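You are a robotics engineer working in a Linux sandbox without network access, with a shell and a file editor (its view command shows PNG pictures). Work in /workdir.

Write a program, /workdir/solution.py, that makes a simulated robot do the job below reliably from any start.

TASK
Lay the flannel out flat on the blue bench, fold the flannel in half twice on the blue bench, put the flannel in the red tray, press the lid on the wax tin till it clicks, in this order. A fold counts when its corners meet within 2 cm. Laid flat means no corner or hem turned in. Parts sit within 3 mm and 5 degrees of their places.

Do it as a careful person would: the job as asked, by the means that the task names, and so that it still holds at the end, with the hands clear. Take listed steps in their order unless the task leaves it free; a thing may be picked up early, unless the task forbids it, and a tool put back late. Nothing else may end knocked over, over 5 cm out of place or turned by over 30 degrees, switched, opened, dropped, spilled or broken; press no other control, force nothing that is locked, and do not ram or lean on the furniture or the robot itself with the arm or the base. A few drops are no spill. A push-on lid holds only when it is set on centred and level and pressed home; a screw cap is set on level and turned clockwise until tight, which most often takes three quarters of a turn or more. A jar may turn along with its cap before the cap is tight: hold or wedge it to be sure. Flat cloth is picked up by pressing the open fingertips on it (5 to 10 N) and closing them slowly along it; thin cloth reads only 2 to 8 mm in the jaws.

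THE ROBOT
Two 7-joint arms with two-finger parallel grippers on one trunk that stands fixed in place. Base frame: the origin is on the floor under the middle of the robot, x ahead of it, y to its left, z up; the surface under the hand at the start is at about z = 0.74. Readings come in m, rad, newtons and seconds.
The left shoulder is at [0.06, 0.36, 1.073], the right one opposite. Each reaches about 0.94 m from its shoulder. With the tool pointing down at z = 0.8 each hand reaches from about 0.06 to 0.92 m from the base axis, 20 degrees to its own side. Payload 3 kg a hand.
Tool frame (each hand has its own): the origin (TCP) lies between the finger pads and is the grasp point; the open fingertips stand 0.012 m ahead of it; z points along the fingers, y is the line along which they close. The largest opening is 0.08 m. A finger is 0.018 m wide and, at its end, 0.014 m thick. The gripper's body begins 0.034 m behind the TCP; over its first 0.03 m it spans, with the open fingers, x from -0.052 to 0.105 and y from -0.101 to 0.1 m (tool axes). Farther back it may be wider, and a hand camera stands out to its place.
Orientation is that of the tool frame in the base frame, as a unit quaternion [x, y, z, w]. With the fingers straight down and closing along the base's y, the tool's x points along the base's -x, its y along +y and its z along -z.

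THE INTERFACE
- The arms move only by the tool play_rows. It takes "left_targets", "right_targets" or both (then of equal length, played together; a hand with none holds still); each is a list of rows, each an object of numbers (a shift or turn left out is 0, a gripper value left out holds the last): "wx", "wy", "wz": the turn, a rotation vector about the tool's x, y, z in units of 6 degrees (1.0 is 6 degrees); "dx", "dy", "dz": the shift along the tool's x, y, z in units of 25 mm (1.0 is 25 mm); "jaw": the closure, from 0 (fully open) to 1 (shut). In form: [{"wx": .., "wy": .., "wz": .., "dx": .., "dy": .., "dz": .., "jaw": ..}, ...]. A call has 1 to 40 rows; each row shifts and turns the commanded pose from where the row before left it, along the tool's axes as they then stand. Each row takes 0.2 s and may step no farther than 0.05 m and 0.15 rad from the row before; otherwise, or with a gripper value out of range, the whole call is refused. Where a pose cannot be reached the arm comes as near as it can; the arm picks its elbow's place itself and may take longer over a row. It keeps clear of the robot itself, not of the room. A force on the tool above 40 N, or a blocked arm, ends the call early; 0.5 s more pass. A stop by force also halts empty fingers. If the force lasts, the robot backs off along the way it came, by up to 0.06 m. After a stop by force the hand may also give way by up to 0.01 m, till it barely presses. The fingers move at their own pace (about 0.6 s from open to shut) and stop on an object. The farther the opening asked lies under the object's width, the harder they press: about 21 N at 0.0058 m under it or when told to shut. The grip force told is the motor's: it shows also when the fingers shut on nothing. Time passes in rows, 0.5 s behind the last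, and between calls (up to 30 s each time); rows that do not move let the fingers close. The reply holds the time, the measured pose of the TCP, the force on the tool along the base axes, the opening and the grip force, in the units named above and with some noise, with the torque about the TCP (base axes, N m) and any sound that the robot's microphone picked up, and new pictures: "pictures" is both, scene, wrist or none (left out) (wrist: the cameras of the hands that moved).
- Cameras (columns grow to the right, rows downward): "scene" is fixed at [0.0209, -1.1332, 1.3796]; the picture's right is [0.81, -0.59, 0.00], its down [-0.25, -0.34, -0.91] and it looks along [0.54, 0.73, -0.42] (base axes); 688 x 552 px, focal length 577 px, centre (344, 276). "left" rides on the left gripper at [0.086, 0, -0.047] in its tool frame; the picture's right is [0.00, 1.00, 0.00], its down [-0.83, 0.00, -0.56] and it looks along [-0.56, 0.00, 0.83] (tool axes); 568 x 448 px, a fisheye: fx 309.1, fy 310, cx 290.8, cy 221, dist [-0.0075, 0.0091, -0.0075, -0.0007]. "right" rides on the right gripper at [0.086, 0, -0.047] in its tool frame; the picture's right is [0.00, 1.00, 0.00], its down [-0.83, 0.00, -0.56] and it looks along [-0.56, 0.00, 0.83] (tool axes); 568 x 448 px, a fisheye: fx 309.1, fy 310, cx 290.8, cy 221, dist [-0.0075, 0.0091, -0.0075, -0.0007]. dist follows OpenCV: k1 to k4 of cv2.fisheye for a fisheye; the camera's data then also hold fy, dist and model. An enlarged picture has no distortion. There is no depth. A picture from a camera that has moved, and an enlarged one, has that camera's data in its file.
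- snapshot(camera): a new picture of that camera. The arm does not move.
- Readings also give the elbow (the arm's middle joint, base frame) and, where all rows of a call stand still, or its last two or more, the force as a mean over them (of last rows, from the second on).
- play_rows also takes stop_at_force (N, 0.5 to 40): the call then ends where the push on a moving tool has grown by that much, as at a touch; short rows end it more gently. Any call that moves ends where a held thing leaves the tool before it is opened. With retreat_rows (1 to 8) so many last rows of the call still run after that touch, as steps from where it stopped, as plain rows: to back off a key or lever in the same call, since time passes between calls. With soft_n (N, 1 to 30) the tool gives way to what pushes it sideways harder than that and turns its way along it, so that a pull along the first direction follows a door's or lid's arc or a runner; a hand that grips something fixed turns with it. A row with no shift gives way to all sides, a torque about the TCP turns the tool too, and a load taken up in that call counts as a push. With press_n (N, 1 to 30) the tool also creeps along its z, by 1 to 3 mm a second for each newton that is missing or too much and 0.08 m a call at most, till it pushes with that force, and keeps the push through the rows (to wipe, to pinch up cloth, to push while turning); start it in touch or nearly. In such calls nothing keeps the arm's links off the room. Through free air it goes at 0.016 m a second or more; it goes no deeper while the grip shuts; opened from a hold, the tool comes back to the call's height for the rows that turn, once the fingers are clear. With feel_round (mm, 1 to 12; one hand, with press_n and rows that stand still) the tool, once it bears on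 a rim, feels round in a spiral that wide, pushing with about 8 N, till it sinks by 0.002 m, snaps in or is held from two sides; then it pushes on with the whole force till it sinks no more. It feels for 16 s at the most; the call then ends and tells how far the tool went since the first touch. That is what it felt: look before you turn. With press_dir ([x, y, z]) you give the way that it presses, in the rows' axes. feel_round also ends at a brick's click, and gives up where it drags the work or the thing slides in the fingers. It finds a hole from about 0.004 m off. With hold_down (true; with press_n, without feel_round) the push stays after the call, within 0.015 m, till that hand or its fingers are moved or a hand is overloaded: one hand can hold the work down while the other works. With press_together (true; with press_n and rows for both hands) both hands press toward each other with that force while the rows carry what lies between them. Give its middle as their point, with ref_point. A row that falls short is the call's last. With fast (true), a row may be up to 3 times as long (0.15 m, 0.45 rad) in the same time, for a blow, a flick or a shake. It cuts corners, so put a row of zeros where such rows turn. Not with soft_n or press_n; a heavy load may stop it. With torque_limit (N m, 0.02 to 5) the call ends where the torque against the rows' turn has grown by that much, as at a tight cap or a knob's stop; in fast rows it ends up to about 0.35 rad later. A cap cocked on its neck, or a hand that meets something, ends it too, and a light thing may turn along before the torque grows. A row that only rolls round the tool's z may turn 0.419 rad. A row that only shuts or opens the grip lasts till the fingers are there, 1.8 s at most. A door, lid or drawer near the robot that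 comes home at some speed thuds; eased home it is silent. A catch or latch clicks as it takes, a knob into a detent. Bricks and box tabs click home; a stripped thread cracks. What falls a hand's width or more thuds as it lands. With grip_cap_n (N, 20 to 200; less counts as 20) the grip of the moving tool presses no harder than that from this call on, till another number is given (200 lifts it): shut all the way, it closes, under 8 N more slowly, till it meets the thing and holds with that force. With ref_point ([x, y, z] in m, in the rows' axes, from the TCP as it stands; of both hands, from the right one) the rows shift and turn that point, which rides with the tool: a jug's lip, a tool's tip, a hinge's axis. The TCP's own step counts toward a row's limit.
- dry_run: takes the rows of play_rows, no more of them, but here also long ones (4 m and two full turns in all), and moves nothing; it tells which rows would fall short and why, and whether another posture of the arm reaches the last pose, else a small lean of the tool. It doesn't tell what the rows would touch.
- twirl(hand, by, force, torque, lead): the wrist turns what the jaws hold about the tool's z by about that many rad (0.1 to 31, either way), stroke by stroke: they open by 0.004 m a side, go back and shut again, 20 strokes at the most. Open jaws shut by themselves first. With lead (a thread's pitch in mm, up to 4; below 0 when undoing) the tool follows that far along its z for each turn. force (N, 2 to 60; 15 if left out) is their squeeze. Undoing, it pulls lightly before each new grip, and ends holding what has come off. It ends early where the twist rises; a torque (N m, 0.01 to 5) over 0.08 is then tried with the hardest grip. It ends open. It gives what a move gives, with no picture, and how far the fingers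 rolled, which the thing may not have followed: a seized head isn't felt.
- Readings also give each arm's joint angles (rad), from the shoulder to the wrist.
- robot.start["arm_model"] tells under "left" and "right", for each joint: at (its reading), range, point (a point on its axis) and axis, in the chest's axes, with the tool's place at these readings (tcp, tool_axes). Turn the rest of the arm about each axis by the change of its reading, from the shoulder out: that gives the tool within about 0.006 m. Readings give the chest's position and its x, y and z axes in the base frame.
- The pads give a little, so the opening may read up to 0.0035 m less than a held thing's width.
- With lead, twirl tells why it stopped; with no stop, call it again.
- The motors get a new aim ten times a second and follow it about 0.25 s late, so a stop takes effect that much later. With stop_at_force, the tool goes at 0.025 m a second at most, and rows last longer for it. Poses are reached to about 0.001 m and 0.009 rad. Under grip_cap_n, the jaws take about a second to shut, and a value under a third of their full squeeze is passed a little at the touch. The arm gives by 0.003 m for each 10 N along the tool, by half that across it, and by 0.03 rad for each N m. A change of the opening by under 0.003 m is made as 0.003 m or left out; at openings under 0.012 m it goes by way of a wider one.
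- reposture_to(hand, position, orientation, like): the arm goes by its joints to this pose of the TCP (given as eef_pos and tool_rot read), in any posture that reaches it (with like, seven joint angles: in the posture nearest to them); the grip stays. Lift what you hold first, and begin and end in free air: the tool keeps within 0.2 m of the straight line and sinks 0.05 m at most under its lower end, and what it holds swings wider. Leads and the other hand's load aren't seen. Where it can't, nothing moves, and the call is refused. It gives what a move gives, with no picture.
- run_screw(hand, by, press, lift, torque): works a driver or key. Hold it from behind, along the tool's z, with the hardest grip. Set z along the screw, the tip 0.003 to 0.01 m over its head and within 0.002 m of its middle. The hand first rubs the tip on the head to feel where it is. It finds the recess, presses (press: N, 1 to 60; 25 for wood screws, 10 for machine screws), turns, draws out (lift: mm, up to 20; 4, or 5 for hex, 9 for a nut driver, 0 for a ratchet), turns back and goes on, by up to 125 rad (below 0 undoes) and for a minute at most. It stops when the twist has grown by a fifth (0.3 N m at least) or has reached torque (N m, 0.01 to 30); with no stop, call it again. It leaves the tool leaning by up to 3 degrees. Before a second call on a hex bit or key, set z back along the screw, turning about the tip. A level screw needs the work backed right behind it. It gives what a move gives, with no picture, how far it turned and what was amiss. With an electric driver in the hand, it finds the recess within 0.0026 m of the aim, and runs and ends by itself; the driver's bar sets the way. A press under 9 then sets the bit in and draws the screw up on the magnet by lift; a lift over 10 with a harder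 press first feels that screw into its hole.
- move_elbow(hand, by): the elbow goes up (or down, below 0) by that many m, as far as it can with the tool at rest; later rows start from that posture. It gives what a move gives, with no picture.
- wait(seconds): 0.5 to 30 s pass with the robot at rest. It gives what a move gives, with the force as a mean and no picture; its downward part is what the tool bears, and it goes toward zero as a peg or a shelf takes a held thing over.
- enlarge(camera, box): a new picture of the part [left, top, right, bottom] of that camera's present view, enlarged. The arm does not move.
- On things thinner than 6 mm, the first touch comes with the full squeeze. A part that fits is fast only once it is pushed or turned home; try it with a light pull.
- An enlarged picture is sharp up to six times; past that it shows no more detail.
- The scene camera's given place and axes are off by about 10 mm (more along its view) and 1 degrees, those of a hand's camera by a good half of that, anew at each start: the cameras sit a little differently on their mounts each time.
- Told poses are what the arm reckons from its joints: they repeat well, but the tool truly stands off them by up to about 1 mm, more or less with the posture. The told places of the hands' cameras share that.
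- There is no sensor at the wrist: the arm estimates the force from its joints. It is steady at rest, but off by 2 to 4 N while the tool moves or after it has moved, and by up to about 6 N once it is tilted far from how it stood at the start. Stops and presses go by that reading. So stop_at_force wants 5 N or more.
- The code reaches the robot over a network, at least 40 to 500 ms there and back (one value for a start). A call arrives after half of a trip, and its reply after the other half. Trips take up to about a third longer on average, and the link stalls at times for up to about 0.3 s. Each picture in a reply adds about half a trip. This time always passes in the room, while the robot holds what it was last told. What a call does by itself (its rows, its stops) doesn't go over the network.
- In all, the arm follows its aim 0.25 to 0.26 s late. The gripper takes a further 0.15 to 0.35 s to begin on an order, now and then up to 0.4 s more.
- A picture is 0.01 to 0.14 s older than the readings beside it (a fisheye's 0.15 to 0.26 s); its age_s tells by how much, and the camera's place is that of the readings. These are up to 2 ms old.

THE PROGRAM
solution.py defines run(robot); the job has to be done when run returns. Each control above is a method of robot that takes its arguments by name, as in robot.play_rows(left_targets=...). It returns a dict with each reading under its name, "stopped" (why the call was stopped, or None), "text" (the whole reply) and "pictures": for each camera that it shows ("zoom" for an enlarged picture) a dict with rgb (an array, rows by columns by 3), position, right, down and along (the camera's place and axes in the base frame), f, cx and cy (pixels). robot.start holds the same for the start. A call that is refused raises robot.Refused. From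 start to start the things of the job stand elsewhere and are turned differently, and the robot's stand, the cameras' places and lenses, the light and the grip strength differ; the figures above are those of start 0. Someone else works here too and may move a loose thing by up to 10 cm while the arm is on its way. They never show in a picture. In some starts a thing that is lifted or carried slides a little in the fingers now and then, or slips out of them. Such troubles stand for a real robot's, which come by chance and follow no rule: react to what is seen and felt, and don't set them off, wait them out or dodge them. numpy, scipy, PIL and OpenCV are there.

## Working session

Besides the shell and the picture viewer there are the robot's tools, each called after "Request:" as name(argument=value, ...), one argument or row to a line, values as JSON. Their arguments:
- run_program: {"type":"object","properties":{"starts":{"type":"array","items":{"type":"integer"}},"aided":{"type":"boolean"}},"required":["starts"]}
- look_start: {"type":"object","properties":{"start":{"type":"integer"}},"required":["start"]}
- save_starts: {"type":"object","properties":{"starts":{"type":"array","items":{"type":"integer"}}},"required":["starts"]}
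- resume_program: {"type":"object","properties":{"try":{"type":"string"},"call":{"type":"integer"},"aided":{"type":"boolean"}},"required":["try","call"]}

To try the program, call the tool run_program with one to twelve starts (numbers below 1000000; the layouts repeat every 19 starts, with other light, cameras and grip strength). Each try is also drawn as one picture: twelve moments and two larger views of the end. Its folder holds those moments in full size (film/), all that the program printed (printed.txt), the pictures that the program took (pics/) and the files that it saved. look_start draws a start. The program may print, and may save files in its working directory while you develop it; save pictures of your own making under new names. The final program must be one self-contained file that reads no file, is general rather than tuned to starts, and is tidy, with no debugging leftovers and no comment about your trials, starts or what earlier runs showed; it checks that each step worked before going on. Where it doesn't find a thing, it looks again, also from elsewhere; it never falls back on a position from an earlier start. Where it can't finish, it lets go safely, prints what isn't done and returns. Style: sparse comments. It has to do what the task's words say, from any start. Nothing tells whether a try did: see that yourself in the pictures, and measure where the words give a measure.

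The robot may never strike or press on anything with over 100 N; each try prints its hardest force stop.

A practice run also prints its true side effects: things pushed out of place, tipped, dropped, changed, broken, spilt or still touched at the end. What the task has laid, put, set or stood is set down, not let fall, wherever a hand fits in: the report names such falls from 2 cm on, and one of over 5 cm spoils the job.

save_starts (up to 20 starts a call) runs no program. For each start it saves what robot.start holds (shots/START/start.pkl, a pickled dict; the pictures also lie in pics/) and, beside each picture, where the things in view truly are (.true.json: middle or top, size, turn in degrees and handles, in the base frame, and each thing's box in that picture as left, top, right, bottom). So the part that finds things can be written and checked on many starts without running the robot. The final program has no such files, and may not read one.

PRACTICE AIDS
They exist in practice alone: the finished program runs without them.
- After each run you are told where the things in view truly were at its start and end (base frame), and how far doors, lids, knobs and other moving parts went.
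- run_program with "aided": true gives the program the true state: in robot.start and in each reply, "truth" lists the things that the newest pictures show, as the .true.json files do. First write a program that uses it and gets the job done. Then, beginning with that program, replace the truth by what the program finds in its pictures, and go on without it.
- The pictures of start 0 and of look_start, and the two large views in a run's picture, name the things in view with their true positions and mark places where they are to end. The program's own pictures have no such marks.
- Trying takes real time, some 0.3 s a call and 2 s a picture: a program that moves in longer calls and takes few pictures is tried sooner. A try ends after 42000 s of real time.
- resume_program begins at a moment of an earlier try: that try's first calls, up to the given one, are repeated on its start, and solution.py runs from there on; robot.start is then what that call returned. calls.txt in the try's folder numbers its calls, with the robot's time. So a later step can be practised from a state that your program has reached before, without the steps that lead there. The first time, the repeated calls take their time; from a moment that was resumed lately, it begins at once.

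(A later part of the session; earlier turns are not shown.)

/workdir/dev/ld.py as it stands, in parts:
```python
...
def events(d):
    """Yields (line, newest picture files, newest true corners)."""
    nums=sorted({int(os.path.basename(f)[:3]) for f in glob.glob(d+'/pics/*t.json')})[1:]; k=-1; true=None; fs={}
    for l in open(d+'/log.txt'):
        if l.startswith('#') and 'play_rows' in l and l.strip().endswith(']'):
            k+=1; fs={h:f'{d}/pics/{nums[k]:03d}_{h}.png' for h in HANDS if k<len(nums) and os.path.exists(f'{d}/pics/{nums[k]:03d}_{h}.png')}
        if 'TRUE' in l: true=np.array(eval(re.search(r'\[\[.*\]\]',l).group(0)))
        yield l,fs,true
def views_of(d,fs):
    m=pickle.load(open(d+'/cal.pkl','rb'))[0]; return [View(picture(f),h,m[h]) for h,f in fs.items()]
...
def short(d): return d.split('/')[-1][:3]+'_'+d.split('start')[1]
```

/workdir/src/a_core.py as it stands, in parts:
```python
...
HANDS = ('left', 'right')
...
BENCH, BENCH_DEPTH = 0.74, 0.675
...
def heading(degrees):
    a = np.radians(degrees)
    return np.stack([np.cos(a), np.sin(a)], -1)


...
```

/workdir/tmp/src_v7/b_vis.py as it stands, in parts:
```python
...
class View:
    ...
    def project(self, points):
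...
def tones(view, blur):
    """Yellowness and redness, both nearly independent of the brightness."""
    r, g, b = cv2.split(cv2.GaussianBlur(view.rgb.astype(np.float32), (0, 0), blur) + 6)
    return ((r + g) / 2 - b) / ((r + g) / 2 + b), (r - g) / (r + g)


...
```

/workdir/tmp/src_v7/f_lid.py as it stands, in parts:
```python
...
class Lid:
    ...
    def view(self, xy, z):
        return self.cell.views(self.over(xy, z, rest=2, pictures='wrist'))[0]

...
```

View /workdir/tmp/m.png

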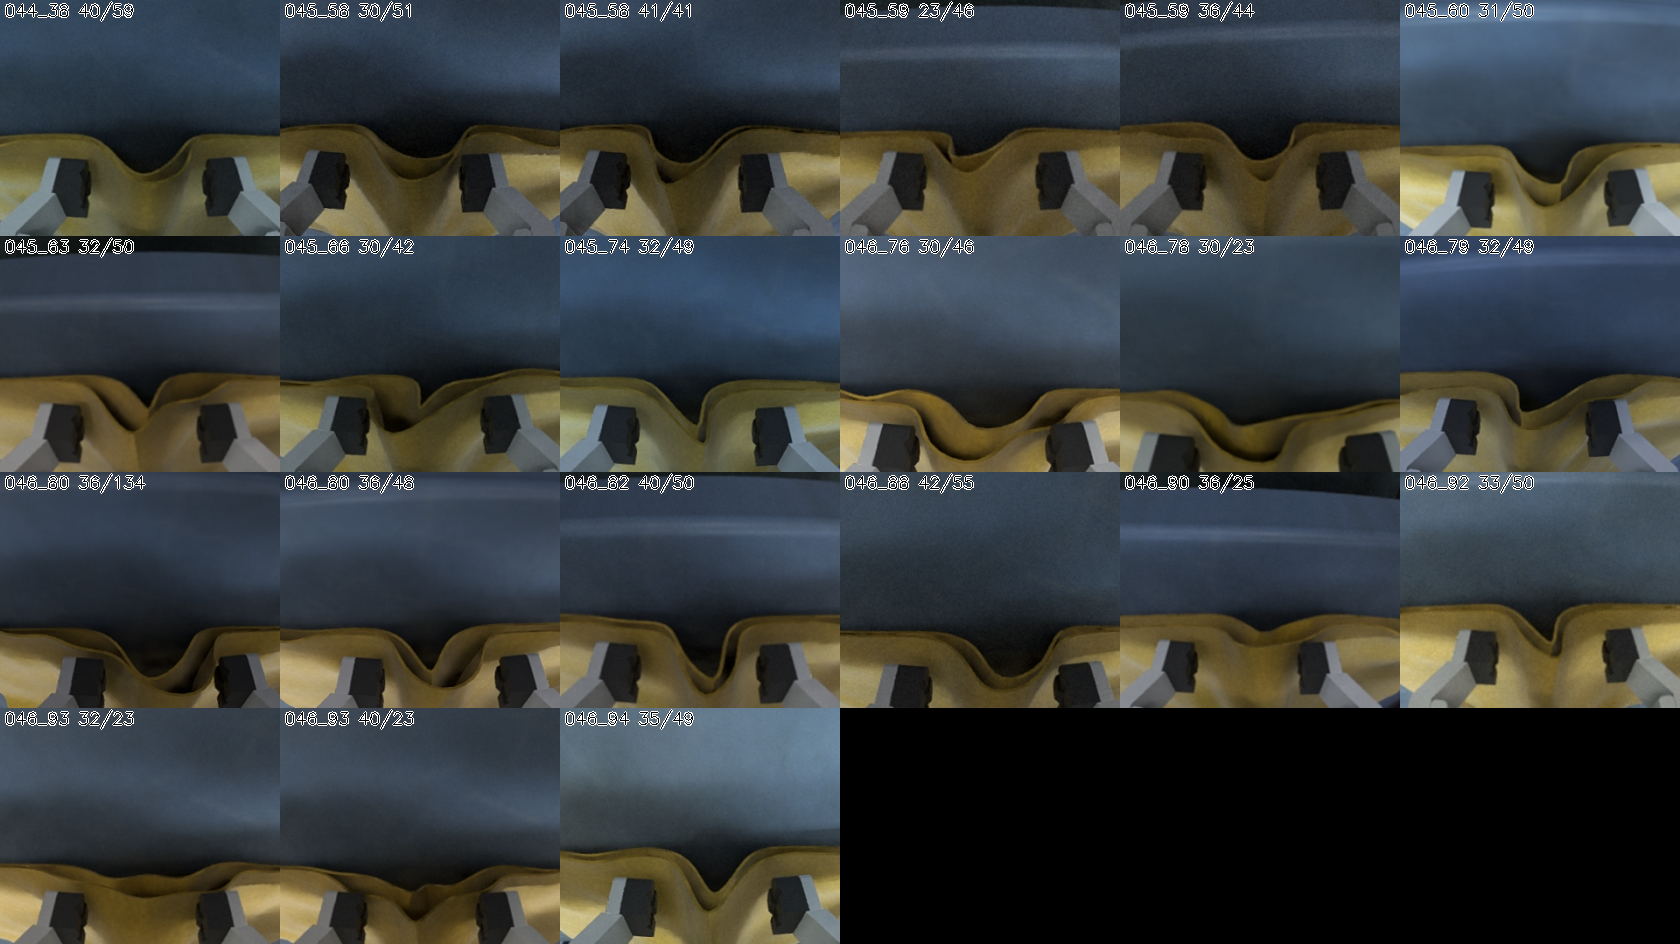

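```bash
cd /workdir/dev; cat > ar2.py <<'EOF'
from ld import *
def arch(view, p):
    out, along = -heading(p[3]), heading(p[3] + 90)
    spots = p[:2] + np.linspace(-0.03, 0.04, 71)[:, None, None] * out + np.linspace(-0.045, 0.045, 31)[:, None] * along
    uv = view.project(np.dstack([spots, np.full(spots.shape[:2], BENCH + 0.003)])).astype(np.float32)
    cloth = cv2.remap(tones(view, 1.0)[0], uv[..., 0], uv[..., 1], cv2.INTER_LINEAR) > 0.2
    reach = 0.04 - 0.001 * cloth[::-1].argmax(0)
    return reach
for pre in sys.argv[1:]:
  for d in sorted(glob.glob('/workdir/runs/'+pre+'*')):
    last=None; on=False; got=None
    for l,fs,true in events(d):
        if l.startswith('FIRST'): on=True; last=fs
        if on and fs is not last: got=fs; on=False; line=l
        if l.startswith('LAYERS') and got:
            p=l.split(); second=[h for h in HANDS if h!=p[1]][0]
            P=dict((h,np.array(q.split(),float)) for h,q,_,_,_ in re.findall(r'([lr]):\[([^\]]*)\] F\[([^\]]*)\] w(\S+) g(\S+)',line))
            r=arch(views_of(d,{second:got[second]})[0],P[second[0]])*1e3
            print(short(d),p[2],p[3],'depth %.0f'%((r[:10].max()+r[-10:].max())/2-r[9:-9].min()),r[::2].round().astype(int)); got=None
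EOF
python3 ar2.py 044 045 046
```

```text
Traceback (most recent call last):
  File "/workdir/dev/ar2.py", line 18, in <module>
    r=arch(views_of(d,{second:got[second]})[0],P[second[0]])*1e3
           ~~~~~~~~^^^^^^^^^^^^^^^^^^^^^^^^
  File "/workdir/dev/ld.py", line 16, in views_of
    m=pickle.load(open(d+'/cal.pkl','rb'))[0]; return [View(picture(f),h,m[h]) for h,f in fs.items()]
                  ~~~~^^^^^^^^^^^^^^^^^^^
FileNotFoundError: [Errno 2] No such file or directory: '/workdir/runs/044_start38/cal.pkl'
```

```bash
cd /workdir; wc -l src/*; cat src/a_core.py
```

```text
  332 src/a_core.py
  164 src/b_vis.py
  237 src/c_find.py
  237 src/d_plan.py
  584 src/e_job.py
  146 src/f_lid.py
   18 src/g_run.py
 1718 total
"""Spread a flannel, fold it twice, put it in the tray and press the lid on the wax tin."""
from contextlib import suppress
from itertools import product

import cv2
import numpy as np
from scipy.ndimage import gaussian_filter1d, maximum_filter1d
from scipy.optimize import least_squares
from scipy.spatial.transform import Rotation
import time, pickle  # DBG
LOG = open('log.txt', 'a')  # DBG
def log(*a): print(*a, file=LOG, flush=True)  # DBG
np.set_printoptions(precision=4, suppress=True, linewidth=200, legacy='1.25')  # DBG

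HANDS = ('left', 'right')
SIDE = {'left': 1, 'right': -1}
SHOULDER = {'left': np.array([0.06, 0.36, 1.073]), 'right': np.array([0.06, -0.36, 1.073])}

BENCH, BENCH_DEPTH = 0.74, 0.675
TOUCH = BENCH + 0.014
HOVER, LOOK, HANG = 0.84, 1.08, 1.2
CLOTH = 0.33
PINCH, GATHER = 0.045, 0.021
TRAY_RIM, TRAY_FLOOR, TRAY_SIZE = 0.03, 0.004, 0.245
TIN_HEIGHT, TIN_RADIUS = 0.027, 0.026
LID_HEIGHT, LID_RADIUS, LID_RING = 0.012, 0.028, 0.019


class GiveUp(Exception):
    pass


class Mishap(Exception):
    """A step went wrong; the robot has to let go and look again."""


# ---------------------------------------------------------------- geometry

def norm(v):
    return np.linalg.norm(v, axis=-1)


def unit(v):
    v = np.asarray(v, float)
    return v / (norm(v)[..., None] + 1e-12)


def cross(a, b):
    return a[..., 0] * b[..., 1] - a[..., 1] * b[..., 0]


def heading(degrees):
    a = np.radians(degrees)
    return np.stack([np.cos(a), np.sin(a)], -1)


def bearing(v):
    return np.degrees(np.arctan2(v[..., 1], v[..., 0]))


def wrap(angle, period=360.0):
    return (angle + period / 2) % period - period / 2


def fit_line(points):
    """Middle, direction (from first to last) and scatter of points."""
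    middle = points.mean(0)
    _, s, vt = np.linalg.svd(points - middle, full_matrices=False)
    return middle, vt[0] * np.sign(vt[0] @ (points[-1] - points[0])), s[1] / np.sqrt(len(points))


def meet(a, b):
    return a[0] + a[1] * cross(b[0] - a[0], b[1]) / (cross(a[1], b[1]) + 1e-9)


def to_segment(p, a, b):
    t = np.clip(((p - a) * (b - a)).sum(-1) / (((b - a) ** 2).sum(-1) + 1e-12), 0, 1)
    return norm(p - a - t[..., None] * (b - a))


# ---------------------------------------------------------------- arms

def pose(xy, z, yaw, lean=0.0):
    """Fingers down, or leaning ahead; at yaw 0 they close along y with the camera on the robot's side."""
    return np.array([xy[0], xy[1], z, yaw, lean], float)


def attitude(p, splay):
    return Rotation.from_euler('YZY', [-p[4], p[3], 180 - splay], degrees=True)


def spare_reach(hand, xy, z, lean=0.0):
    """How much farther the wrist could go from the shoulder, or toward it."""
    pointing = np.array([np.sin(np.radians(lean)), 0, -np.cos(np.radians(lean))])
    v = np.concatenate([xy, np.full(xy.shape[:-1] + (1,), z)], -1) - 0.207 * pointing - SHOULDER[hand]
    along = v @ pointing
    stretch = np.hypot(norm(v - along[..., None] * pointing) - 0.088, along)
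    return np.minimum(0.715 - stretch, (stretch - 0.195) / 3)


def easy_yaw(hand, xy):
    """The yaw in the middle of the wrist's range."""
    return bearing(xy - SHOULDER[hand][:2]) - 45 * SIDE[hand]


def yaw_ok(hand, p):
    return abs(p[3] - easy_yaw(hand, p[:2])) <= 145


def leaning(hand, p):
    """The pose, leaning as far as the arm needs to reach it; less is allowed near the bench."""
    leans = np.outer(np.arange(0, np.interp(p[2] - TOUCH, [0.01, 0.04, 0.13], [1, 21, 41]), 2), [1, -1]).ravel()
    return np.r_[p[:4], max(leans, key=lambda lean: min(spare_reach(hand, p[:2], p[2], lean), 0.015))]


def body_gap(a, b):
    """The gap between two grippers' bodies and cameras, seen from above."""
    def boxes(p):
        x, y = -heading(p[3]), heading(p[3] + 90)
        return [p[:2] + np.array([u * x + v * y for u in us for v in (-w, w)])
                for us, w in (((-0.052, 0.04), 0.102), ((0.0, 0.11), 0.04))]
    axes = heading(np.array([a[3], a[3] + 90, b[3], b[3] + 90])).T
    return min(np.maximum((p @ axes).min(0) - (q @ axes).max(0), (q @ axes).min(0) - (p @ axes).max(0)).max()
               for p in boxes(a) for q in boxes(b))


def arm_gap(left, right):
    """The least distance from one hand to the other arm, seen from above; below 0 where the arms cross."""
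    def beside(hand, shoulder, other):
        behind = ((other - hand) * unit(other - shoulder)).sum(-1)
        return to_segment(hand, shoulder, other) - 0.012 * np.clip(behind / 0.04, 0, 1)

    sl, sr = (SHOULDER[h][:2] for h in HANDS)
    gap = np.minimum(beside(left, sr, right), beside(right, sl, left))
    return np.where((cross(right - sr, left - sr) > 0) | (cross(left - sl, right - sl) < 0), gap, -gap)


class Pair:
    """Two hands as one frame: middle, turn (0: the left hand lies along +y), span and each hand's yaw in it."""

    def __init__(self, middle, turn, span, yaws):
        self.middle, self.turn, self.span, self.yaws = np.array(middle[:2], float), turn, span, np.array(yaws, float)

    @classmethod
    def of(cls, left, right):
        turn = wrap(bearing(left[:2] - right[:2]) - 90)
        return cls((left[:2] + right[:2]) / 2, turn, norm(left[:2] - right[:2]), [left[3] - turn, right[3] - turn])

    def but(self, **changes):
        return Pair(**{**vars(self), **changes})

    def slack(self):
        """How much cloth the two pinches draw from between the hands."""
        return GATHER * np.abs(np.cos(np.radians(self.yaws))).sum()

    def gap(self):
        return body_gap(*self.at(0).values())

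    def like(self, other):
        return all(norm(a[:2] - b[:2]) < 0.02 and abs(a[3] - b[3]) < 20 for a, b in zip(self.at(0).values(), other.at(0).values()))

    def toward(self, other, share):
        return Pair(**{k: v + (vars(other)[k] - v) * share for k, v in vars(self).items()})

    def at(self, z):
        return {h: pose(self.middle + SIDE[h] * self.span / 2 * heading(self.turn + 90), z, self.turn + yaw)
                for h, yaw in zip(HANDS, self.yaws)}

    def clear(self):
        left, right = self.at(0).values()
        return self.gap() > 0.01 and arm_gap(left[:2], right[:2]) > 0.128 and yaw_ok('left', left) and yaw_ok('right', right)

    def sweep(self, other, z, other_z):
        """Poses on the way to another pair."""
        turns = np.abs(other.turn - self.turn + np.r_[0, other.yaws - self.yaws])
        shifts = [norm(a[:3] - b[:3]) for a, b in zip(self.at(z).values(), other.at(other_z).values())]
        n = int(max(turns.max() / 8, max(shifts) / 0.043)) + 1
        return [self.toward(other, k / n).at(z + (other_z - z) * k / n) for k in range(1, n + 1)]


class Arms:
    def __init__(self, robot):
        self.robot = robot
        self.state = dict(robot.start)
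        self.clicked = False
        # Tilts both hands toward their cameras, which keeps the wrists apart over a narrow span.
        self.splay = 0.0
        self.count = 0  # DBG

    def call(self, name, **arguments):
        t = time.time()  # DBG
        try:
            reply = getattr(self.robot, name)(**arguments)
        except self.robot.Refused as refusal:
            log('REFUSED', name, refusal)  # DBG
            raise Mishap(f'a move was refused ({refusal})') from None
        self.state.update(reply)
        self.clicked |= any(sound in reply['text'] for sound in ('heard: snap', 'heard: click'))
        self.count += 1  # DBG
        s = self.state  # DBG
        log(f"#{self.count} {name} t={s['t']} real={time.time() - t:.1f} stop={str(reply.get('stopped'))[:150]}", *[f"{h[0]}:{self.pose(h)} F{s[h + '_contact_force']} w{s[h + '_grip_width']} g{s[h + '_gripper_force']}" for h in HANDS], *[np.round(s[h + '_joint angles'], 1) for h in HANDS if reply['pictures'] or name == 'reposture_to'])  # DBG
        max(s[h + '_contact_force'][2] for h in HANDS) > 3.5 and min(self.place(h)[2] for h in HANDS) < 0.775 and log('    TORQUE', *[s[h + '_ft_torque'] for h in HANDS])  # DBG
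        [log('    TRUE', o['own_corners'], o['lies_open'], o['top_z']) for o in reply.get('truth') or [] if o['name'] == 'flannel' and reply['pictures']]  # DBG
        [log('    TEXT', l[:300]) for l in reply['text'].splitlines() if any(w in l for w in ('sound', 'click', 'thud', 'heard', 'felt', 'short', 'slid'))]  # DBG
        self.truth = {**getattr(self, 'truth', {}), **{o['name']: o for o in reply.get('truth') or []}}  # DBG
        return reply

    def place(self, hand):
        return np.array(self.state[hand + '_eef_pos'], float)

    def rotation(self, hand):
        return Rotation.from_quat(self.state[hand + '_tool_rot'])

    def width(self, hand):
        return self.state[hand + '_grip_width']

    def force(self, hand):
        return np.array(self.state[hand + '_contact_force'], float)

    def pose(self, hand):
        upright = self.rotation(hand) * Rotation.from_euler('y', self.splay, degrees=True)
        pointing = upright.apply([0, 0, 1])
        lean = np.degrees(np.arctan2(pointing[0], -pointing[2]))
        closing = (Rotation.from_euler('y', lean, degrees=True) * upright).apply([0, 1, 0])
        easy = easy_yaw(hand, self.place(hand)[:2])
        return np.r_[self.place(hand), wrap(bearing(closing) - 90 - easy) + easy, lean]

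    def above(self, hand, z):
        """The hand's pose, raised to z if it is lower."""
        p = self.pose(hand)
        return np.r_[p[:2], max(p[2], z), p[3:]]

    def pair(self):
        return Pair.of(*map(self.pose, HANDS))

    def height(self):
        return np.mean([self.place(h)[2] for h in HANDS])

    def rows(self, path, step=0.047, twist=8.3):
        """Rows for each hand along a list of {hand: pose}."""
        last = {h: self.pose(h) for h in path[0]}
        at = {h: (self.place(h), self.rotation(h)) for h in last}
        rows = {h: [] for h in last}
        for goal in path:
            n = max(max(norm(goal[h][:3] - last[h][:3]) / step, norm(goal[h][3:] - last[h][3:]) / twist) for h in last)
            n = max(1, int(np.ceil(n)))
            for h in last:
                for k in range(1, n + 1):
                    p = last[h] + (goal[h] - last[h]) * k / n
                    back = at[h][1].inv()
                    shift = back.apply(p[:3] - at[h][0]) / 0.025
                    turn = (back * attitude(p, self.splay)).as_rotvec(degrees=True) / 6
                    turn *= min(1, 1.03 * twist / 6 / (norm(turn) + 1e-9))
                    rows[h].append(dict(zip(('dx', 'dy', 'dz', 'wx', 'wy', 'wz'), map(float, (*shift, *turn)))))
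                    at[h] = (p[:3], at[h][1] * Rotation.from_rotvec(turn * 6, degrees=True))
            last = goal
        return rows

    def play(self, rows, pictures=None, **options):
        n = len(next(iter(rows.values())))
        for first in range(0, n, 40):
            if pictures and first + 40 >= n:
                options['pictures'] = pictures
            reply = self.call('play_rows', **{h + '_targets': r[first:first + 40] for h, r in rows.items()}, **options)
            if reply['stopped']:
                break
        return reply

    def move(self, *path, step=0.047, opening=None, rest=0, **options):
        """Goes along a list of {hand: pose}; the reply counts as stopped where the hands fell short."""
        rows = self.rows([{h: leaning(h, p) for h, p in goal.items()} for goal in path], step)
        for r in rows.values():
            r += [dict(dx=0.0) for _ in range(rest)]
            if opening is not None:
                r[0]['jaw'] = closure(opening)
        reply = self.play(rows, **options)
        if not reply['stopped'] and max(norm(self.place(h) - p[:3]) for h, p in path[-1].items()) > 0.015:
            reply = {**reply, 'stopped': 'an arm fell short'}
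        return reply

    def can(self, *path):
        """Whether the arms would get along a path."""
        path = path[::-(len(path) // 36 + 1)][::-1]
        rows = self.rows([{h: leaning(h, p) for h, p in goal.items()} for goal in path], 1.0, 170)
        reply = self.robot.dry_run(**{h + '_targets': r for h, r in rows.items()})
        self.count += 1  # DBG
        log(f'#{self.count} dry', len(path), reply['text'][:230].replace('\n', ' | '))  # DBG
        return 'fall short' not in reply['text']

    def elbows_out(self):
        """Turns the shoulders outward, which keeps the forearms apart; the hands stay where they are."""
        for hand in HANDS:
            angles = np.array(self.state[hand + '_joint angles'], float)
            turn = -SIDE[hand] * np.radians(bearing(self.place(hand) - SHOULDER[hand])) - 0.8 - angles[0]
            if abs(turn) > 0.3:
                with suppress(Mishap):
                    self.call('reposture_to', hand=hand, like=(angles + [turn, 0, -turn, 0, 0, 0, 0]).tolist(),
                              position=self.place(hand).tolist(), orientation=self.rotation(hand).as_quat().tolist())

    def part(self):
        """Moves the hands away from each other, one at a time, the one that reaches farther first."""
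        for hand in sorted(HANDS, key=lambda h: -norm(self.place(h) - SHOULDER[h])):
            outward = heading(bearing(self.place(hand) - SHOULDER[hand]) + 100 * SIDE[hand])
            self.move({hand: self.pose(hand) + np.r_[0.04 * outward, 0.03, 0, 0]})

    def stay(self, hands, rows, **options):
        return self.play({h: [dict(dx=0.0)] * rows for h in hands}, **options)

    def jaws(self, hands, opening, **options):
        return self.play({h: [dict(jaw=closure(opening))] for h in hands}, **options)

    def jaws_beside(self, hands, opening, side, step=0.005):
        """Opens or shuts the jaws while the finger on one side stays where it is."""
        n = int(max(abs(opening - self.width(h)) for h in hands) / step) + 1
        rows = {}
        for h in hands:
            shift = np.sign(self.rotation(h).apply([0, 1, 0])[:2] @ side) * (self.width(h) - max(opening, 0.004)) / 2
            openings = np.r_[np.linspace(self.width(h), opening, n + 1)[1:], opening]
            rows[h] = [dict(jaw=closure(o), dy=float(shift / n / 0.025 * (k > 0))) for k, o in enumerate(openings)]
        return self.play(rows, grip_cap_n=200)

    def slide(self, places, force):
        """Slides pressed fingertips to new places."""
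        shifts = {h: np.r_[p[:2] - self.place(h)[:2], 0] for h, p in places.items()}
        n = int(max(map(norm, shifts.values())) / 0.005)
        if n:
            steps = {h: self.rotation(h).inv().apply(shift) / 0.025 / n for h, shift in shifts.items()}
            self.play({h: [dict(dx=float(d[0]), dy=float(d[1]))] * n for h, d in steps.items()}, press_n=force)


def closure(opening):
    return float(np.clip(1 - opening / 0.08, 0, 1))
```

```bash
cd /workdir; cat src/b_vis.py src/c_find.py
```

```text
# ---------------------------------------------------------------- cameras

class View:
    """A hand camera's picture with its lens; mount corrects the told place (shift, turn) in the camera's axes."""

    def __init__(self, picture, hand, mount=None):
        self.rgb = np.ascontiguousarray(picture['rgb'])
        self.hand = hand
        self.k = np.array(picture['dist']) if picture.get('model') == 'fisheye' else None
        self.f = np.array([picture['f'], picture.get('fy', picture['f'])])
        self.c = np.array([picture['cx'], picture['cy']])
        self.above_fingers = self.c[1] + 0.29 * self.f[1]
        self.told_place = np.array(picture['position'], float)
        self.told_axes = Rotation.from_matrix(np.c_[picture['right'], picture['down'], picture['along']]).as_matrix()
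        self.correct(np.zeros(6) if mount is None else mount)

    def correct(self, mount):
        self.place = self.told_place + self.told_axes @ mount[:3]
        self.axes = self.told_axes @ Rotation.from_rotvec(mount[3:6]).as_matrix()

    def bend(self, t):
        t2 = t * t
        return t * (1 + t2 * (self.k[0] + t2 * (self.k[1] + t2 * (self.k[2] + t2 * self.k[3]))))

    def project(self, points):
        q = (np.asarray(points, float) - self.place) @ self.axes
        if self.k is None:
            scale = 1 / np.maximum(q[..., 2], 1e-6)
        else:
            r = np.hypot(q[..., 0], q[..., 1]) + 1e-12
            t = np.arctan2(r, q[..., 2])
            scale = np.where(t < 1.3, self.bend(t), 9.0) / r
        return q[..., :2] * scale[..., None] * self.f + self.c

    def rays(self, pixels):
        n = (np.asarray(pixels, float) - self.c) / self.f
        r = norm(n) + 1e-12
        t = np.arctan(r) if self.k is None else r.copy()
        for _ in range(0 if self.k is None else 4):
            t += r - self.bend(t)
        return np.concatenate([n * (np.sin(t) / r)[..., None], np.cos(t)[..., None]], -1) @ self.axes.T

    def hit(self, pixels, z):
        d = self.rays(pixels)
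        return self.place + d * ((z - self.place[2]) / np.minimum(d[..., 2], -1e-3))[..., None]


class Grid:
    """A level raster over the bench; rows run along x, columns along y."""

    def __init__(self, low, high, step):
        self.low, self.step = np.array(low, float), step
        self.shape = tuple(np.ceil((np.array(high) - self.low) / step).astype(int))
        self.xy = self.low + np.stack(np.mgrid[:self.shape[0], :self.shape[1]], -1) * step

    def at(self, cells):
        return self.low + np.asarray(cells, float)[..., ::-1] * self.step

    def cell(self, xy):
        return ((np.asarray(xy, float)[..., :2] - self.low) / self.step)[..., ::-1]

    def read(self, image, xy):
        c = np.rint(self.cell(xy)).astype(int)
        return image[np.clip(c[..., 1], 0, self.shape[0] - 1), np.clip(c[..., 0], 0, self.shape[1] - 1)]

    def warp(self, view, z, *images, lowest=None):
        """The images as seen from above on the level z, and where they cover the raster."""
        uv = view.project(np.dstack([self.xy, np.full(self.shape, z)])).astype(np.float32)
        h, w = view.rgb.shape[:2]
        seen = (uv[..., 0] > 1) & (uv[..., 0] < w - 2) & (uv[..., 1] > 1) & (uv[..., 1] < (lowest or h - 2))
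        return (*(cv2.remap(image, uv[..., 0], uv[..., 1], cv2.INTER_LINEAR) for image in images), seen)


def tones(view, blur):
    """Yellowness and redness, both nearly independent of the brightness."""
    r, g, b = cv2.split(cv2.GaussianBlur(view.rgb.astype(np.float32), (0, 0), blur) + 6)
    return ((r + g) / 2 - b) / ((r + g) / 2 + b), (r - g) / (r + g)


def disc(radius):
    return cv2.getStructuringElement(cv2.MORPH_ELLIPSE, (2 * int(radius) + 1,) * 2)


def grow(mask, radius):
    return cv2.dilate(mask.astype(np.uint8), disc(radius)) > 0


def shrink(mask, radius):
    return cv2.erode(mask.astype(np.uint8), disc(radius)) > 0


def largest(mask):
    n, labels, stats, _ = cv2.connectedComponentsWithStats(mask.astype(np.uint8), connectivity=4)
    return labels == 1 + np.argmax(stats[1:, 4]) if n > 1 else np.zeros(mask.shape, bool)


def local_mean(image, mask, sigma):
    w = mask.astype(np.float32)
    return cv2.GaussianBlur(image * w, (0, 0), sigma) / (cv2.GaussianBlur(w, (0, 0), sigma) + 1e-6)


def grain(view, grid, z):
    """The bench's fine mottling as seen from above, and where it is to be seen."""
    yellow, red = tones(view, 1.5)
    blue = ((yellow < -0.045) & (red < 0.02) & (view.rgb.max(2) > 45)).astype(np.float32)
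    light, blue, seen = grid.warp(view, z, np.log(view.rgb.astype(np.float32).sum(2) + 10), blue)
    ok = shrink((blue > 0.99) & seen, 4).astype(np.float32)
    return np.clip((local_mean(light, ok, 1.0) - local_mean(light, ok, 5)) * ok, -0.03, 0.03), ok


def match_grain(views, grid, z, reach):
    """Rows of (view, other view, likeness, pixel, other pixel) for patches of the bench that two views share."""
    maps = [grain(v, grid, z) for v in views]
    half, found = 20, []
    edge = half + reach
    cover = [cv2.blur(ok, (2 * half + 1,) * 2) for _, ok in maps]
    spots = [(i, j) for i in range(edge, grid.shape[0] - edge, 26) for j in range(edge, grid.shape[1] - edge, 26)]
    for a, b in ((a, b) for a in range(len(views)) for b in range(a)):
        for i, j in spots:
            if min(cover[a][i, j], cover[b][i, j]) < 0.85:
                continue
            score = cv2.matchTemplate(maps[b][0][i - edge:i + edge + 1, j - edge:j + edge + 1],
                                      maps[a][0][i - half:i + half + 1, j - half:j + half + 1], cv2.TM_CCOEFF_NORMED)
            _, best, _, (u, v) = cv2.minMaxLoc(score)
            if best < 0.3 or not (0 < u < 2 * reach and 0 < v < 2 * reach):
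                continue
            du, dv = ((p - m) / (2 * (2 * best - p - m) + 1e-9) for m, p in
                      ((score[v, u - 1], score[v, u + 1]), (score[v - 1, u], score[v + 1, u])))
            here, there = grid.at([[j, i], [j + u + du - reach, i + v + dv - reach]])
            found.append((a, b, best, *views[a].project([*here, z]), *views[b].project([*there, z])))
    return np.array(found).reshape(-1, 7)


def calibrate(views):
    """The mounts of both hand cameras, from how their views of the bench's grain fit together."""
    grid = Grid([0.2, -0.8], [1.05, 0.6], 0.002)
    spread = np.array(([0.005] * 3 + [0.01] * 3) * 2)
    x = np.zeros(12)

    def mount(x):
        mounts = dict(zip(HANDS, (x * spread).reshape(2, 6)))
        for v in views:
            v.correct(mounts[v.hand])
        return mounts

    def gaps(x):
        mount(x)
        out = np.zeros((len(pairs), 2))
        for n, v in enumerate(views):
            for side, sign in ((0, 1), (1, -1)):
                pick = pairs[:, side] == n
                out[pick] += sign * v.hit(pairs[pick, 3 + 2 * side:5 + 2 * side], BENCH)[:, :2]
        return out * pairs[:, 2:3]

    for reach, scale in ((20, 0.003), (8, 0.001), (3, 0.0006)):
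        mount(x)
        pairs = match_grain(views, grid, BENCH, reach)
        if len(pairs) < 30:
            break
        x = least_squares(lambda x: np.r_[gaps(x).ravel() / scale, 0.6 * x], x, loss='cauchy').x
    log('CAL', len(pairs), (norm(gaps(x)) < 0.001).sum(), repr(x * spread))  # DBG
    return mount(x)


# ---------------------------------------------------------------- finding things

def around(image, radius, n=16):
    """The image's values on a circle round each cell."""
    size = image.shape[::-1]
    return np.array([cv2.warpAffine(image, np.float32([[1, 0, -u], [0, 1, -v]]), size, borderMode=cv2.BORDER_REPLICATE)
                     for u, v in radius * heading(np.arange(n) * 360 / n)])


def best_cell(score, grid, seen, radius):
    score = np.where(shrink(seen, radius / grid.step), cv2.GaussianBlur(score, (0, 0), 0.8), -1)
    _, best, _, cell = cv2.minMaxLoc(score)
    return grid.at(cell), best


def spot_lid(view, grid, z):
    """The place of the lid's pale ring on the level z, and how well it shows."""
    light, seen = grid.warp(view, z, np.log(view.rgb[..., 0].astype(np.float32) + 20))
    inner, ring, outer = (around(light, (LID_RING + d) / grid.step) for d in (-0.006, 0, 0.0055))
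    return best_cell(np.sort(ring - np.maximum(inner, outer), 0)[3:9].mean(0), grid, seen, 0.02)


def spot_tin(view, grid, z):
    """The place of the amber wax on the level z, and how well it shows."""
    yellow, seen = grid.warp(view, z, tones(view, 0.6)[0])
    yellow = np.clip(yellow, -0.05, 0.25)
    inner, outer = (around(yellow, (TIN_RADIUS + d) / grid.step) for d in (-0.007, 0.006))
    step = np.minimum(inner, np.minimum(inner.min(0), yellow) + 0.05) - outer
    return best_cell(np.sort(step, 0)[3:9].mean(0), grid, seen, 0.025)


def tray_evidence(views, grid):
    """Positive where the views show red on the level of the tray's rim, negative where they show the bench."""
    red, blue = np.zeros((2,) + grid.shape, np.float32)
    for view in views:
        yellowness, redness = tones(view, 0.7)
        r, g, b = cv2.split(view.rgb.astype(np.float32))
        masks = (redness > 0.12) & (g - b < 0.3 * (r - g)) & (r > 40), (yellowness < -0.03) & (redness < 0.02) & (b > 45)
        *masks, seen = grid.warp(view, BENCH + TRAY_RIM, *np.float32(masks), lowest=view.above_fingers)
        red, blue = np.maximum(red, masks[0] * seen), np.maximum(blue, masks[1] * seen)
    return red * (1 - blue) - 0.5 * blue


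def find_tray(evidence, grid):
    """The square that takes in most evidence: middle, turn and the share of it seen red."""
    side = round(TRAY_SIZE / grid.step) | 1

    def fit(turn):
        square = cv2.warpAffine(np.pad(np.ones((side, side), np.float32), side // 4),
                                cv2.getRotationMatrix2D((side // 2 + side // 4,) * 2, turn, 1), (side + side // 4 * 2,) * 2)
        _, best, _, cell = cv2.minMaxLoc(cv2.filter2D(evidence, -1, square, borderType=cv2.BORDER_CONSTANT))
        return best / side ** 2 - 2e-5 * abs(turn), tuple(grid.at(cell)), turn

    turn = max(map(fit, range(-42, 46, 6)))[2]
    share, middle, turn = max(map(fit, range(turn - 3, turn + 4)))
    log('TRAY %.2f' % share, np.array(middle), turn)  # DBG
    return np.array(middle), turn, share


def near_edge(*looks):
    """The x of the bench's near edge: the straight border that shows in the same place in every look."""
    grid = Grid([0.15, -0.6], [0.55, 0.3], 0.002)
    profiles = []
    for views in looks:
        steps = []
        for view in views:
            light, seen = grid.warp(view, BENCH, np.log(view.rgb.astype(np.float32) + 15))
            step = np.zeros(grid.shape)
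            step[2:-2] = np.abs(light[4:] - light[:-4]).mean(2)
            steps.append(np.ma.array(step, mask=~shrink(seen, 3)))
        steps = np.ma.concatenate(steps, 1)
        profiles.append(np.where(steps.count(1) > 100, np.ma.median(steps, 1).filled(0), 0))
    profile = np.min(profiles, 0)
    strong = np.flatnonzero((profile > 0.6 * profile.max()) & (profile == maximum_filter1d(profile, 9)))
    log('EDGE', profile.max(), np.max(np.where(abs(np.arange(len(profile)) - strong[-1]) > 8, profile, 0)))  # DBG
    return grid.low[0] + strong[-1] * grid.step + 0.008


def cloth_share(view):
    """For each pixel, how far it is flannel: 0.5 on the outline."""
    yellow, red = tones(view, 0.6)
    sure = largest((yellow > 0.33) & (red < 0.2))
    n, labels = cv2.connectedComponents(shrink((yellow > 0.14) & (red < 0.2), 1).astype(np.uint8), connectivity=4)
    core = (np.bincount(labels[sure], minlength=n) > 30)[labels] & (labels > 0)
    if core.sum() < 50:
        return np.zeros(yellow.shape, np.float32)
    _, g, b = cv2.split(cv2.GaussianBlur(view.rgb.astype(np.float32), (0, 0), 0.6))
    inner, near = shrink(core, 1), grow(core, 4)
    high, low = (local_mean(g - b, mask, 4) for mask in (inner, ~near))
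    return np.maximum(np.clip((g - b - low) / np.maximum(high - low, 15), 0, 1) * near, inner).astype(np.float32)


def outline(mask, grid):
    """The mask's outer border as points 1 mm apart, anticlockwise seen from above."""
    found = cv2.findContours(mask.astype(np.uint8), cv2.RETR_EXTERNAL, cv2.CHAIN_APPROX_NONE)[0]
    p = gaussian_filter1d(grid.at(max(found, key=len)[:, 0]), 1.0, axis=0, mode='wrap')
    if cross(p, np.roll(p, -1, 0)).sum() < 0:
        p = p[::-1]
    p = np.vstack([p, p[:1]])
    s = np.r_[0, np.cumsum(norm(np.diff(p, axis=0)))]
    t = np.arange(0, s[-1], 0.001)
    return np.c_[np.interp(t, s, p[:, 0]), np.interp(t, s, p[:, 1])]


class Tip:
    """A convex point of an outline; arms run back and ahead from it."""

    def __init__(self, line, index):
        n = len(line)
        back, ahead = (fit_line(line[(index + way * np.arange(3, 20)) % n]) for way in (-1, 1))
        self.index = index
        self.arms = {-1: back[1], 1: ahead[1]}
        self.angle = np.degrees(np.arccos(np.clip(back[1] @ ahead[1], -1, 1)))
        self.point = meet(back, ahead) if 40 < self.angle < 140 else line[index]
        self.blunt = norm(line[(index + np.arange(-4, 5)) % n] - self.point).min()
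        self.wavy = max(back[2], ahead[2])
        self.square = 78 < self.angle < 106 and self.blunt < 0.003 and self.wavy < 0.00045


class Cloth:
    """The flannel's footprint: what all the views that cover a spot show as flannel."""

    def __init__(self, views, z):
        self.z, self.views = z, views
        self.shares = shares = [cloth_share(v) for v in views]
        spots = np.vstack([v.hit(np.argwhere(s > 0.5)[::23, ::-1], z)[:, :2] for v, s in zip(views, shares)])
        spots = spots[norm(spots - [0.6, -0.1]) < 0.8]
        self.area, self.whole = 0.0, False
        if len(spots) < 20:
            return
        self.grid = Grid(spots.min(0) - 0.03, spots.max(0) + 0.03, 0.001)
        share, covered = np.ones(self.grid.shape, np.float32), np.zeros(self.grid.shape, bool)
        for view, s in zip(views, shares):
            s, seen = self.grid.warp(view, z, s, lowest=view.above_fingers)
            share = np.where(seen, np.minimum(share, s), share)
            covered |= seen
        self.mask = largest((share > 0.5) & covered)
        self.area = self.mask.sum() * 1e-6
        if self.area < 0.003:
            return
        self.whole = not (grow(self.mask, 2) & ~covered).any()
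        self.middle = self.grid.xy[self.mask].mean(0)
        self.depth = cv2.distanceTransform(self.mask.astype(np.uint8), cv2.DIST_L2, 3) * 0.001
        self.line = line = outline(self.mask, self.grid)
        a, b = line - np.roll(line, 9, 0), np.roll(line, -9, 0) - line
        self.along = unit(a + b)
        self.bend = gaussian_filter1d(np.arctan2(cross(a, b), (a * b).sum(1)), 1.0, mode='wrap')
        peaks = (self.bend > 0.6) & (self.bend == maximum_filter1d(self.bend, 13, mode='wrap'))
        self.tips = [Tip(line, i) for i in np.flatnonzero(peaks)]

    def still_there(self, views, margin):
        """Whether newer views still show flannel all over the footprint."""
        for view in views:
            yellow, seen = self.grid.warp(view, self.z, tones(view, 1.0)[0], lowest=view.above_fingers)
            bare = (self.depth > margin) & seen & (yellow < 0)
            bare.sum() > 50 and log('BARE', bare.sum())  # DBG
            if bare.sum() > 800:
                return False
        return True

    def hem(self, tip, way):
        """How many mm the outline runs on from a tip without a sharp turn."""
        ahead = (tip.index + way * np.arange(14, 380)) % len(self.line)
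        heads = self.along[ahead] * way
        so_far = unit(self.line[ahead] - tip.point)
        off = (heads * so_far).sum(1) < np.cos(np.radians(32))
        off[:-8] &= off[8:]
        return 14 + (int(np.argmax(off)) if off.any() else len(off))

    def under(self, p):
        """How far inside the outline both open fingertips come down."""
        return self.grid.read(self.depth, fingertips(p)).min()

    def quad(self):
        """The corners of the four straight sides that fit the outline best, and how far it strays from them."""
        box = cv2.boxPoints(cv2.minAreaRect((self.line * 1000).astype(np.float32))).astype(float) / 1000
        corners = box if cross(box[1] - box[0], box[2] - box[1]) > 0 else box[::-1]
        for _ in range(2):
            away = np.array([to_segment(self.line, a, b) for a, b in zip(corners, np.roll(corners, -1, 0))])
            plain = norm(self.line[:, None] - corners).min(1) > 0.012
            sides = [self.line[plain & (away.argmin(0) == k)] for k in range(4)]
            if min(map(len, sides)) < 20:
                return corners, 1.0
            lines = [fit_line(side) for side in sides]
            corners = np.array([meet(lines[k - 1], lines[k]) for k in range(4)])
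        away = np.array([to_segment(self.line, a, b) for a, b in zip(corners, np.roll(corners, -1, 0))])
        return corners, away.min(0).max()

    def curl(self, corner):
        """How far the cloth's corner falls short of where its hems point, and how high it stands."""
        k = norm(self.line - corner).argmin()
        hems = [fit_line(self.line[(k + way * np.arange(24, 65)) % len(self.line)]) for way in (-1, 1)]
        point, out = meet(*hems), -unit(hems[0][1] + hems[1][1])
        grid = Grid(corner - 0.03, corner + 0.03, 0.0005)
        slants, reaches = [], []
        for view, share in zip(self.views, self.shares):
            share, seen = grid.warp(view, self.z, share, lowest=view.above_fingers)
            if seen.all() and share.max() > 0.5:
                slants.append((point - view.place[:2]) @ out / (view.place[2] - self.z))
                reaches.append(((grid.xy - point) @ out)[largest(share > 0.5)].max())
        if len(slants) < 2 or np.ptp(slants) < 0.3:
            return norm(self.line - point).min(), 0.0
        height, reach = np.polyfit(slants, reaches, 1)
        return -reach, height


def fingertips(p):
    return p[:2] + np.outer([-1, 1], (PINCH / 2 + 0.003) * heading(p[3] + 90))


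def fit_ring(view, image, rough, z, radius, edge):
    """The circle (x, y, radius) of a bright ring, or of a bright disc's edge, on the level z, or None."""
    rays = heading(np.arange(0, 360, 5.0))
    radii = radius + np.arange(-0.005, 0.005, 0.0001)
    circle = np.r_[rough, radius]
    for _ in range(2):
        spots = circle[:2] + radii[:, None] * rays[:, None]
        uv = view.project(np.dstack([spots, np.full(spots.shape[:2], z)])).astype(np.float32)
        profile = cv2.remap(image, uv[..., 0], uv[..., 1], cv2.INTER_LINEAR)
        strength = gaussian_filter1d(-profile if edge else profile, 5, axis=1, order=int(edge), mode='nearest')
        rim = spots[np.arange(len(rays)), strength.argmax(1)]
        circle = least_squares(lambda c: (norm(rim - c[:2]) - c[2]) / 0.0002, circle, loss='cauchy', x_scale=0.001).x
    scatter = np.median(abs(norm(rim - circle[:2]) - circle[2]))
    log('RING', circle, scatter.round(5))  # DBG
    return circle if scatter < 0.0005 and abs(circle[2] - radius) < 0.003 else None


def find_lid(view, near, z, within=0.11):
    rough, score = spot_lid(view, Grid(near - within, near + within, 0.001), z)
    return fit_ring(view, view.rgb[..., 0].astype(np.float32), rough, z, LID_RING, False) if score > 0.06 else None


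def find_tin(view, near, z, within=0.11):
    rough, score = spot_tin(view, Grid(near - within, near + within, 0.001), z)
    return fit_ring(view, tones(view, 0.6)[0], rough, z, TIN_RADIUS - 0.001, True) if score > 0.15 else None
```

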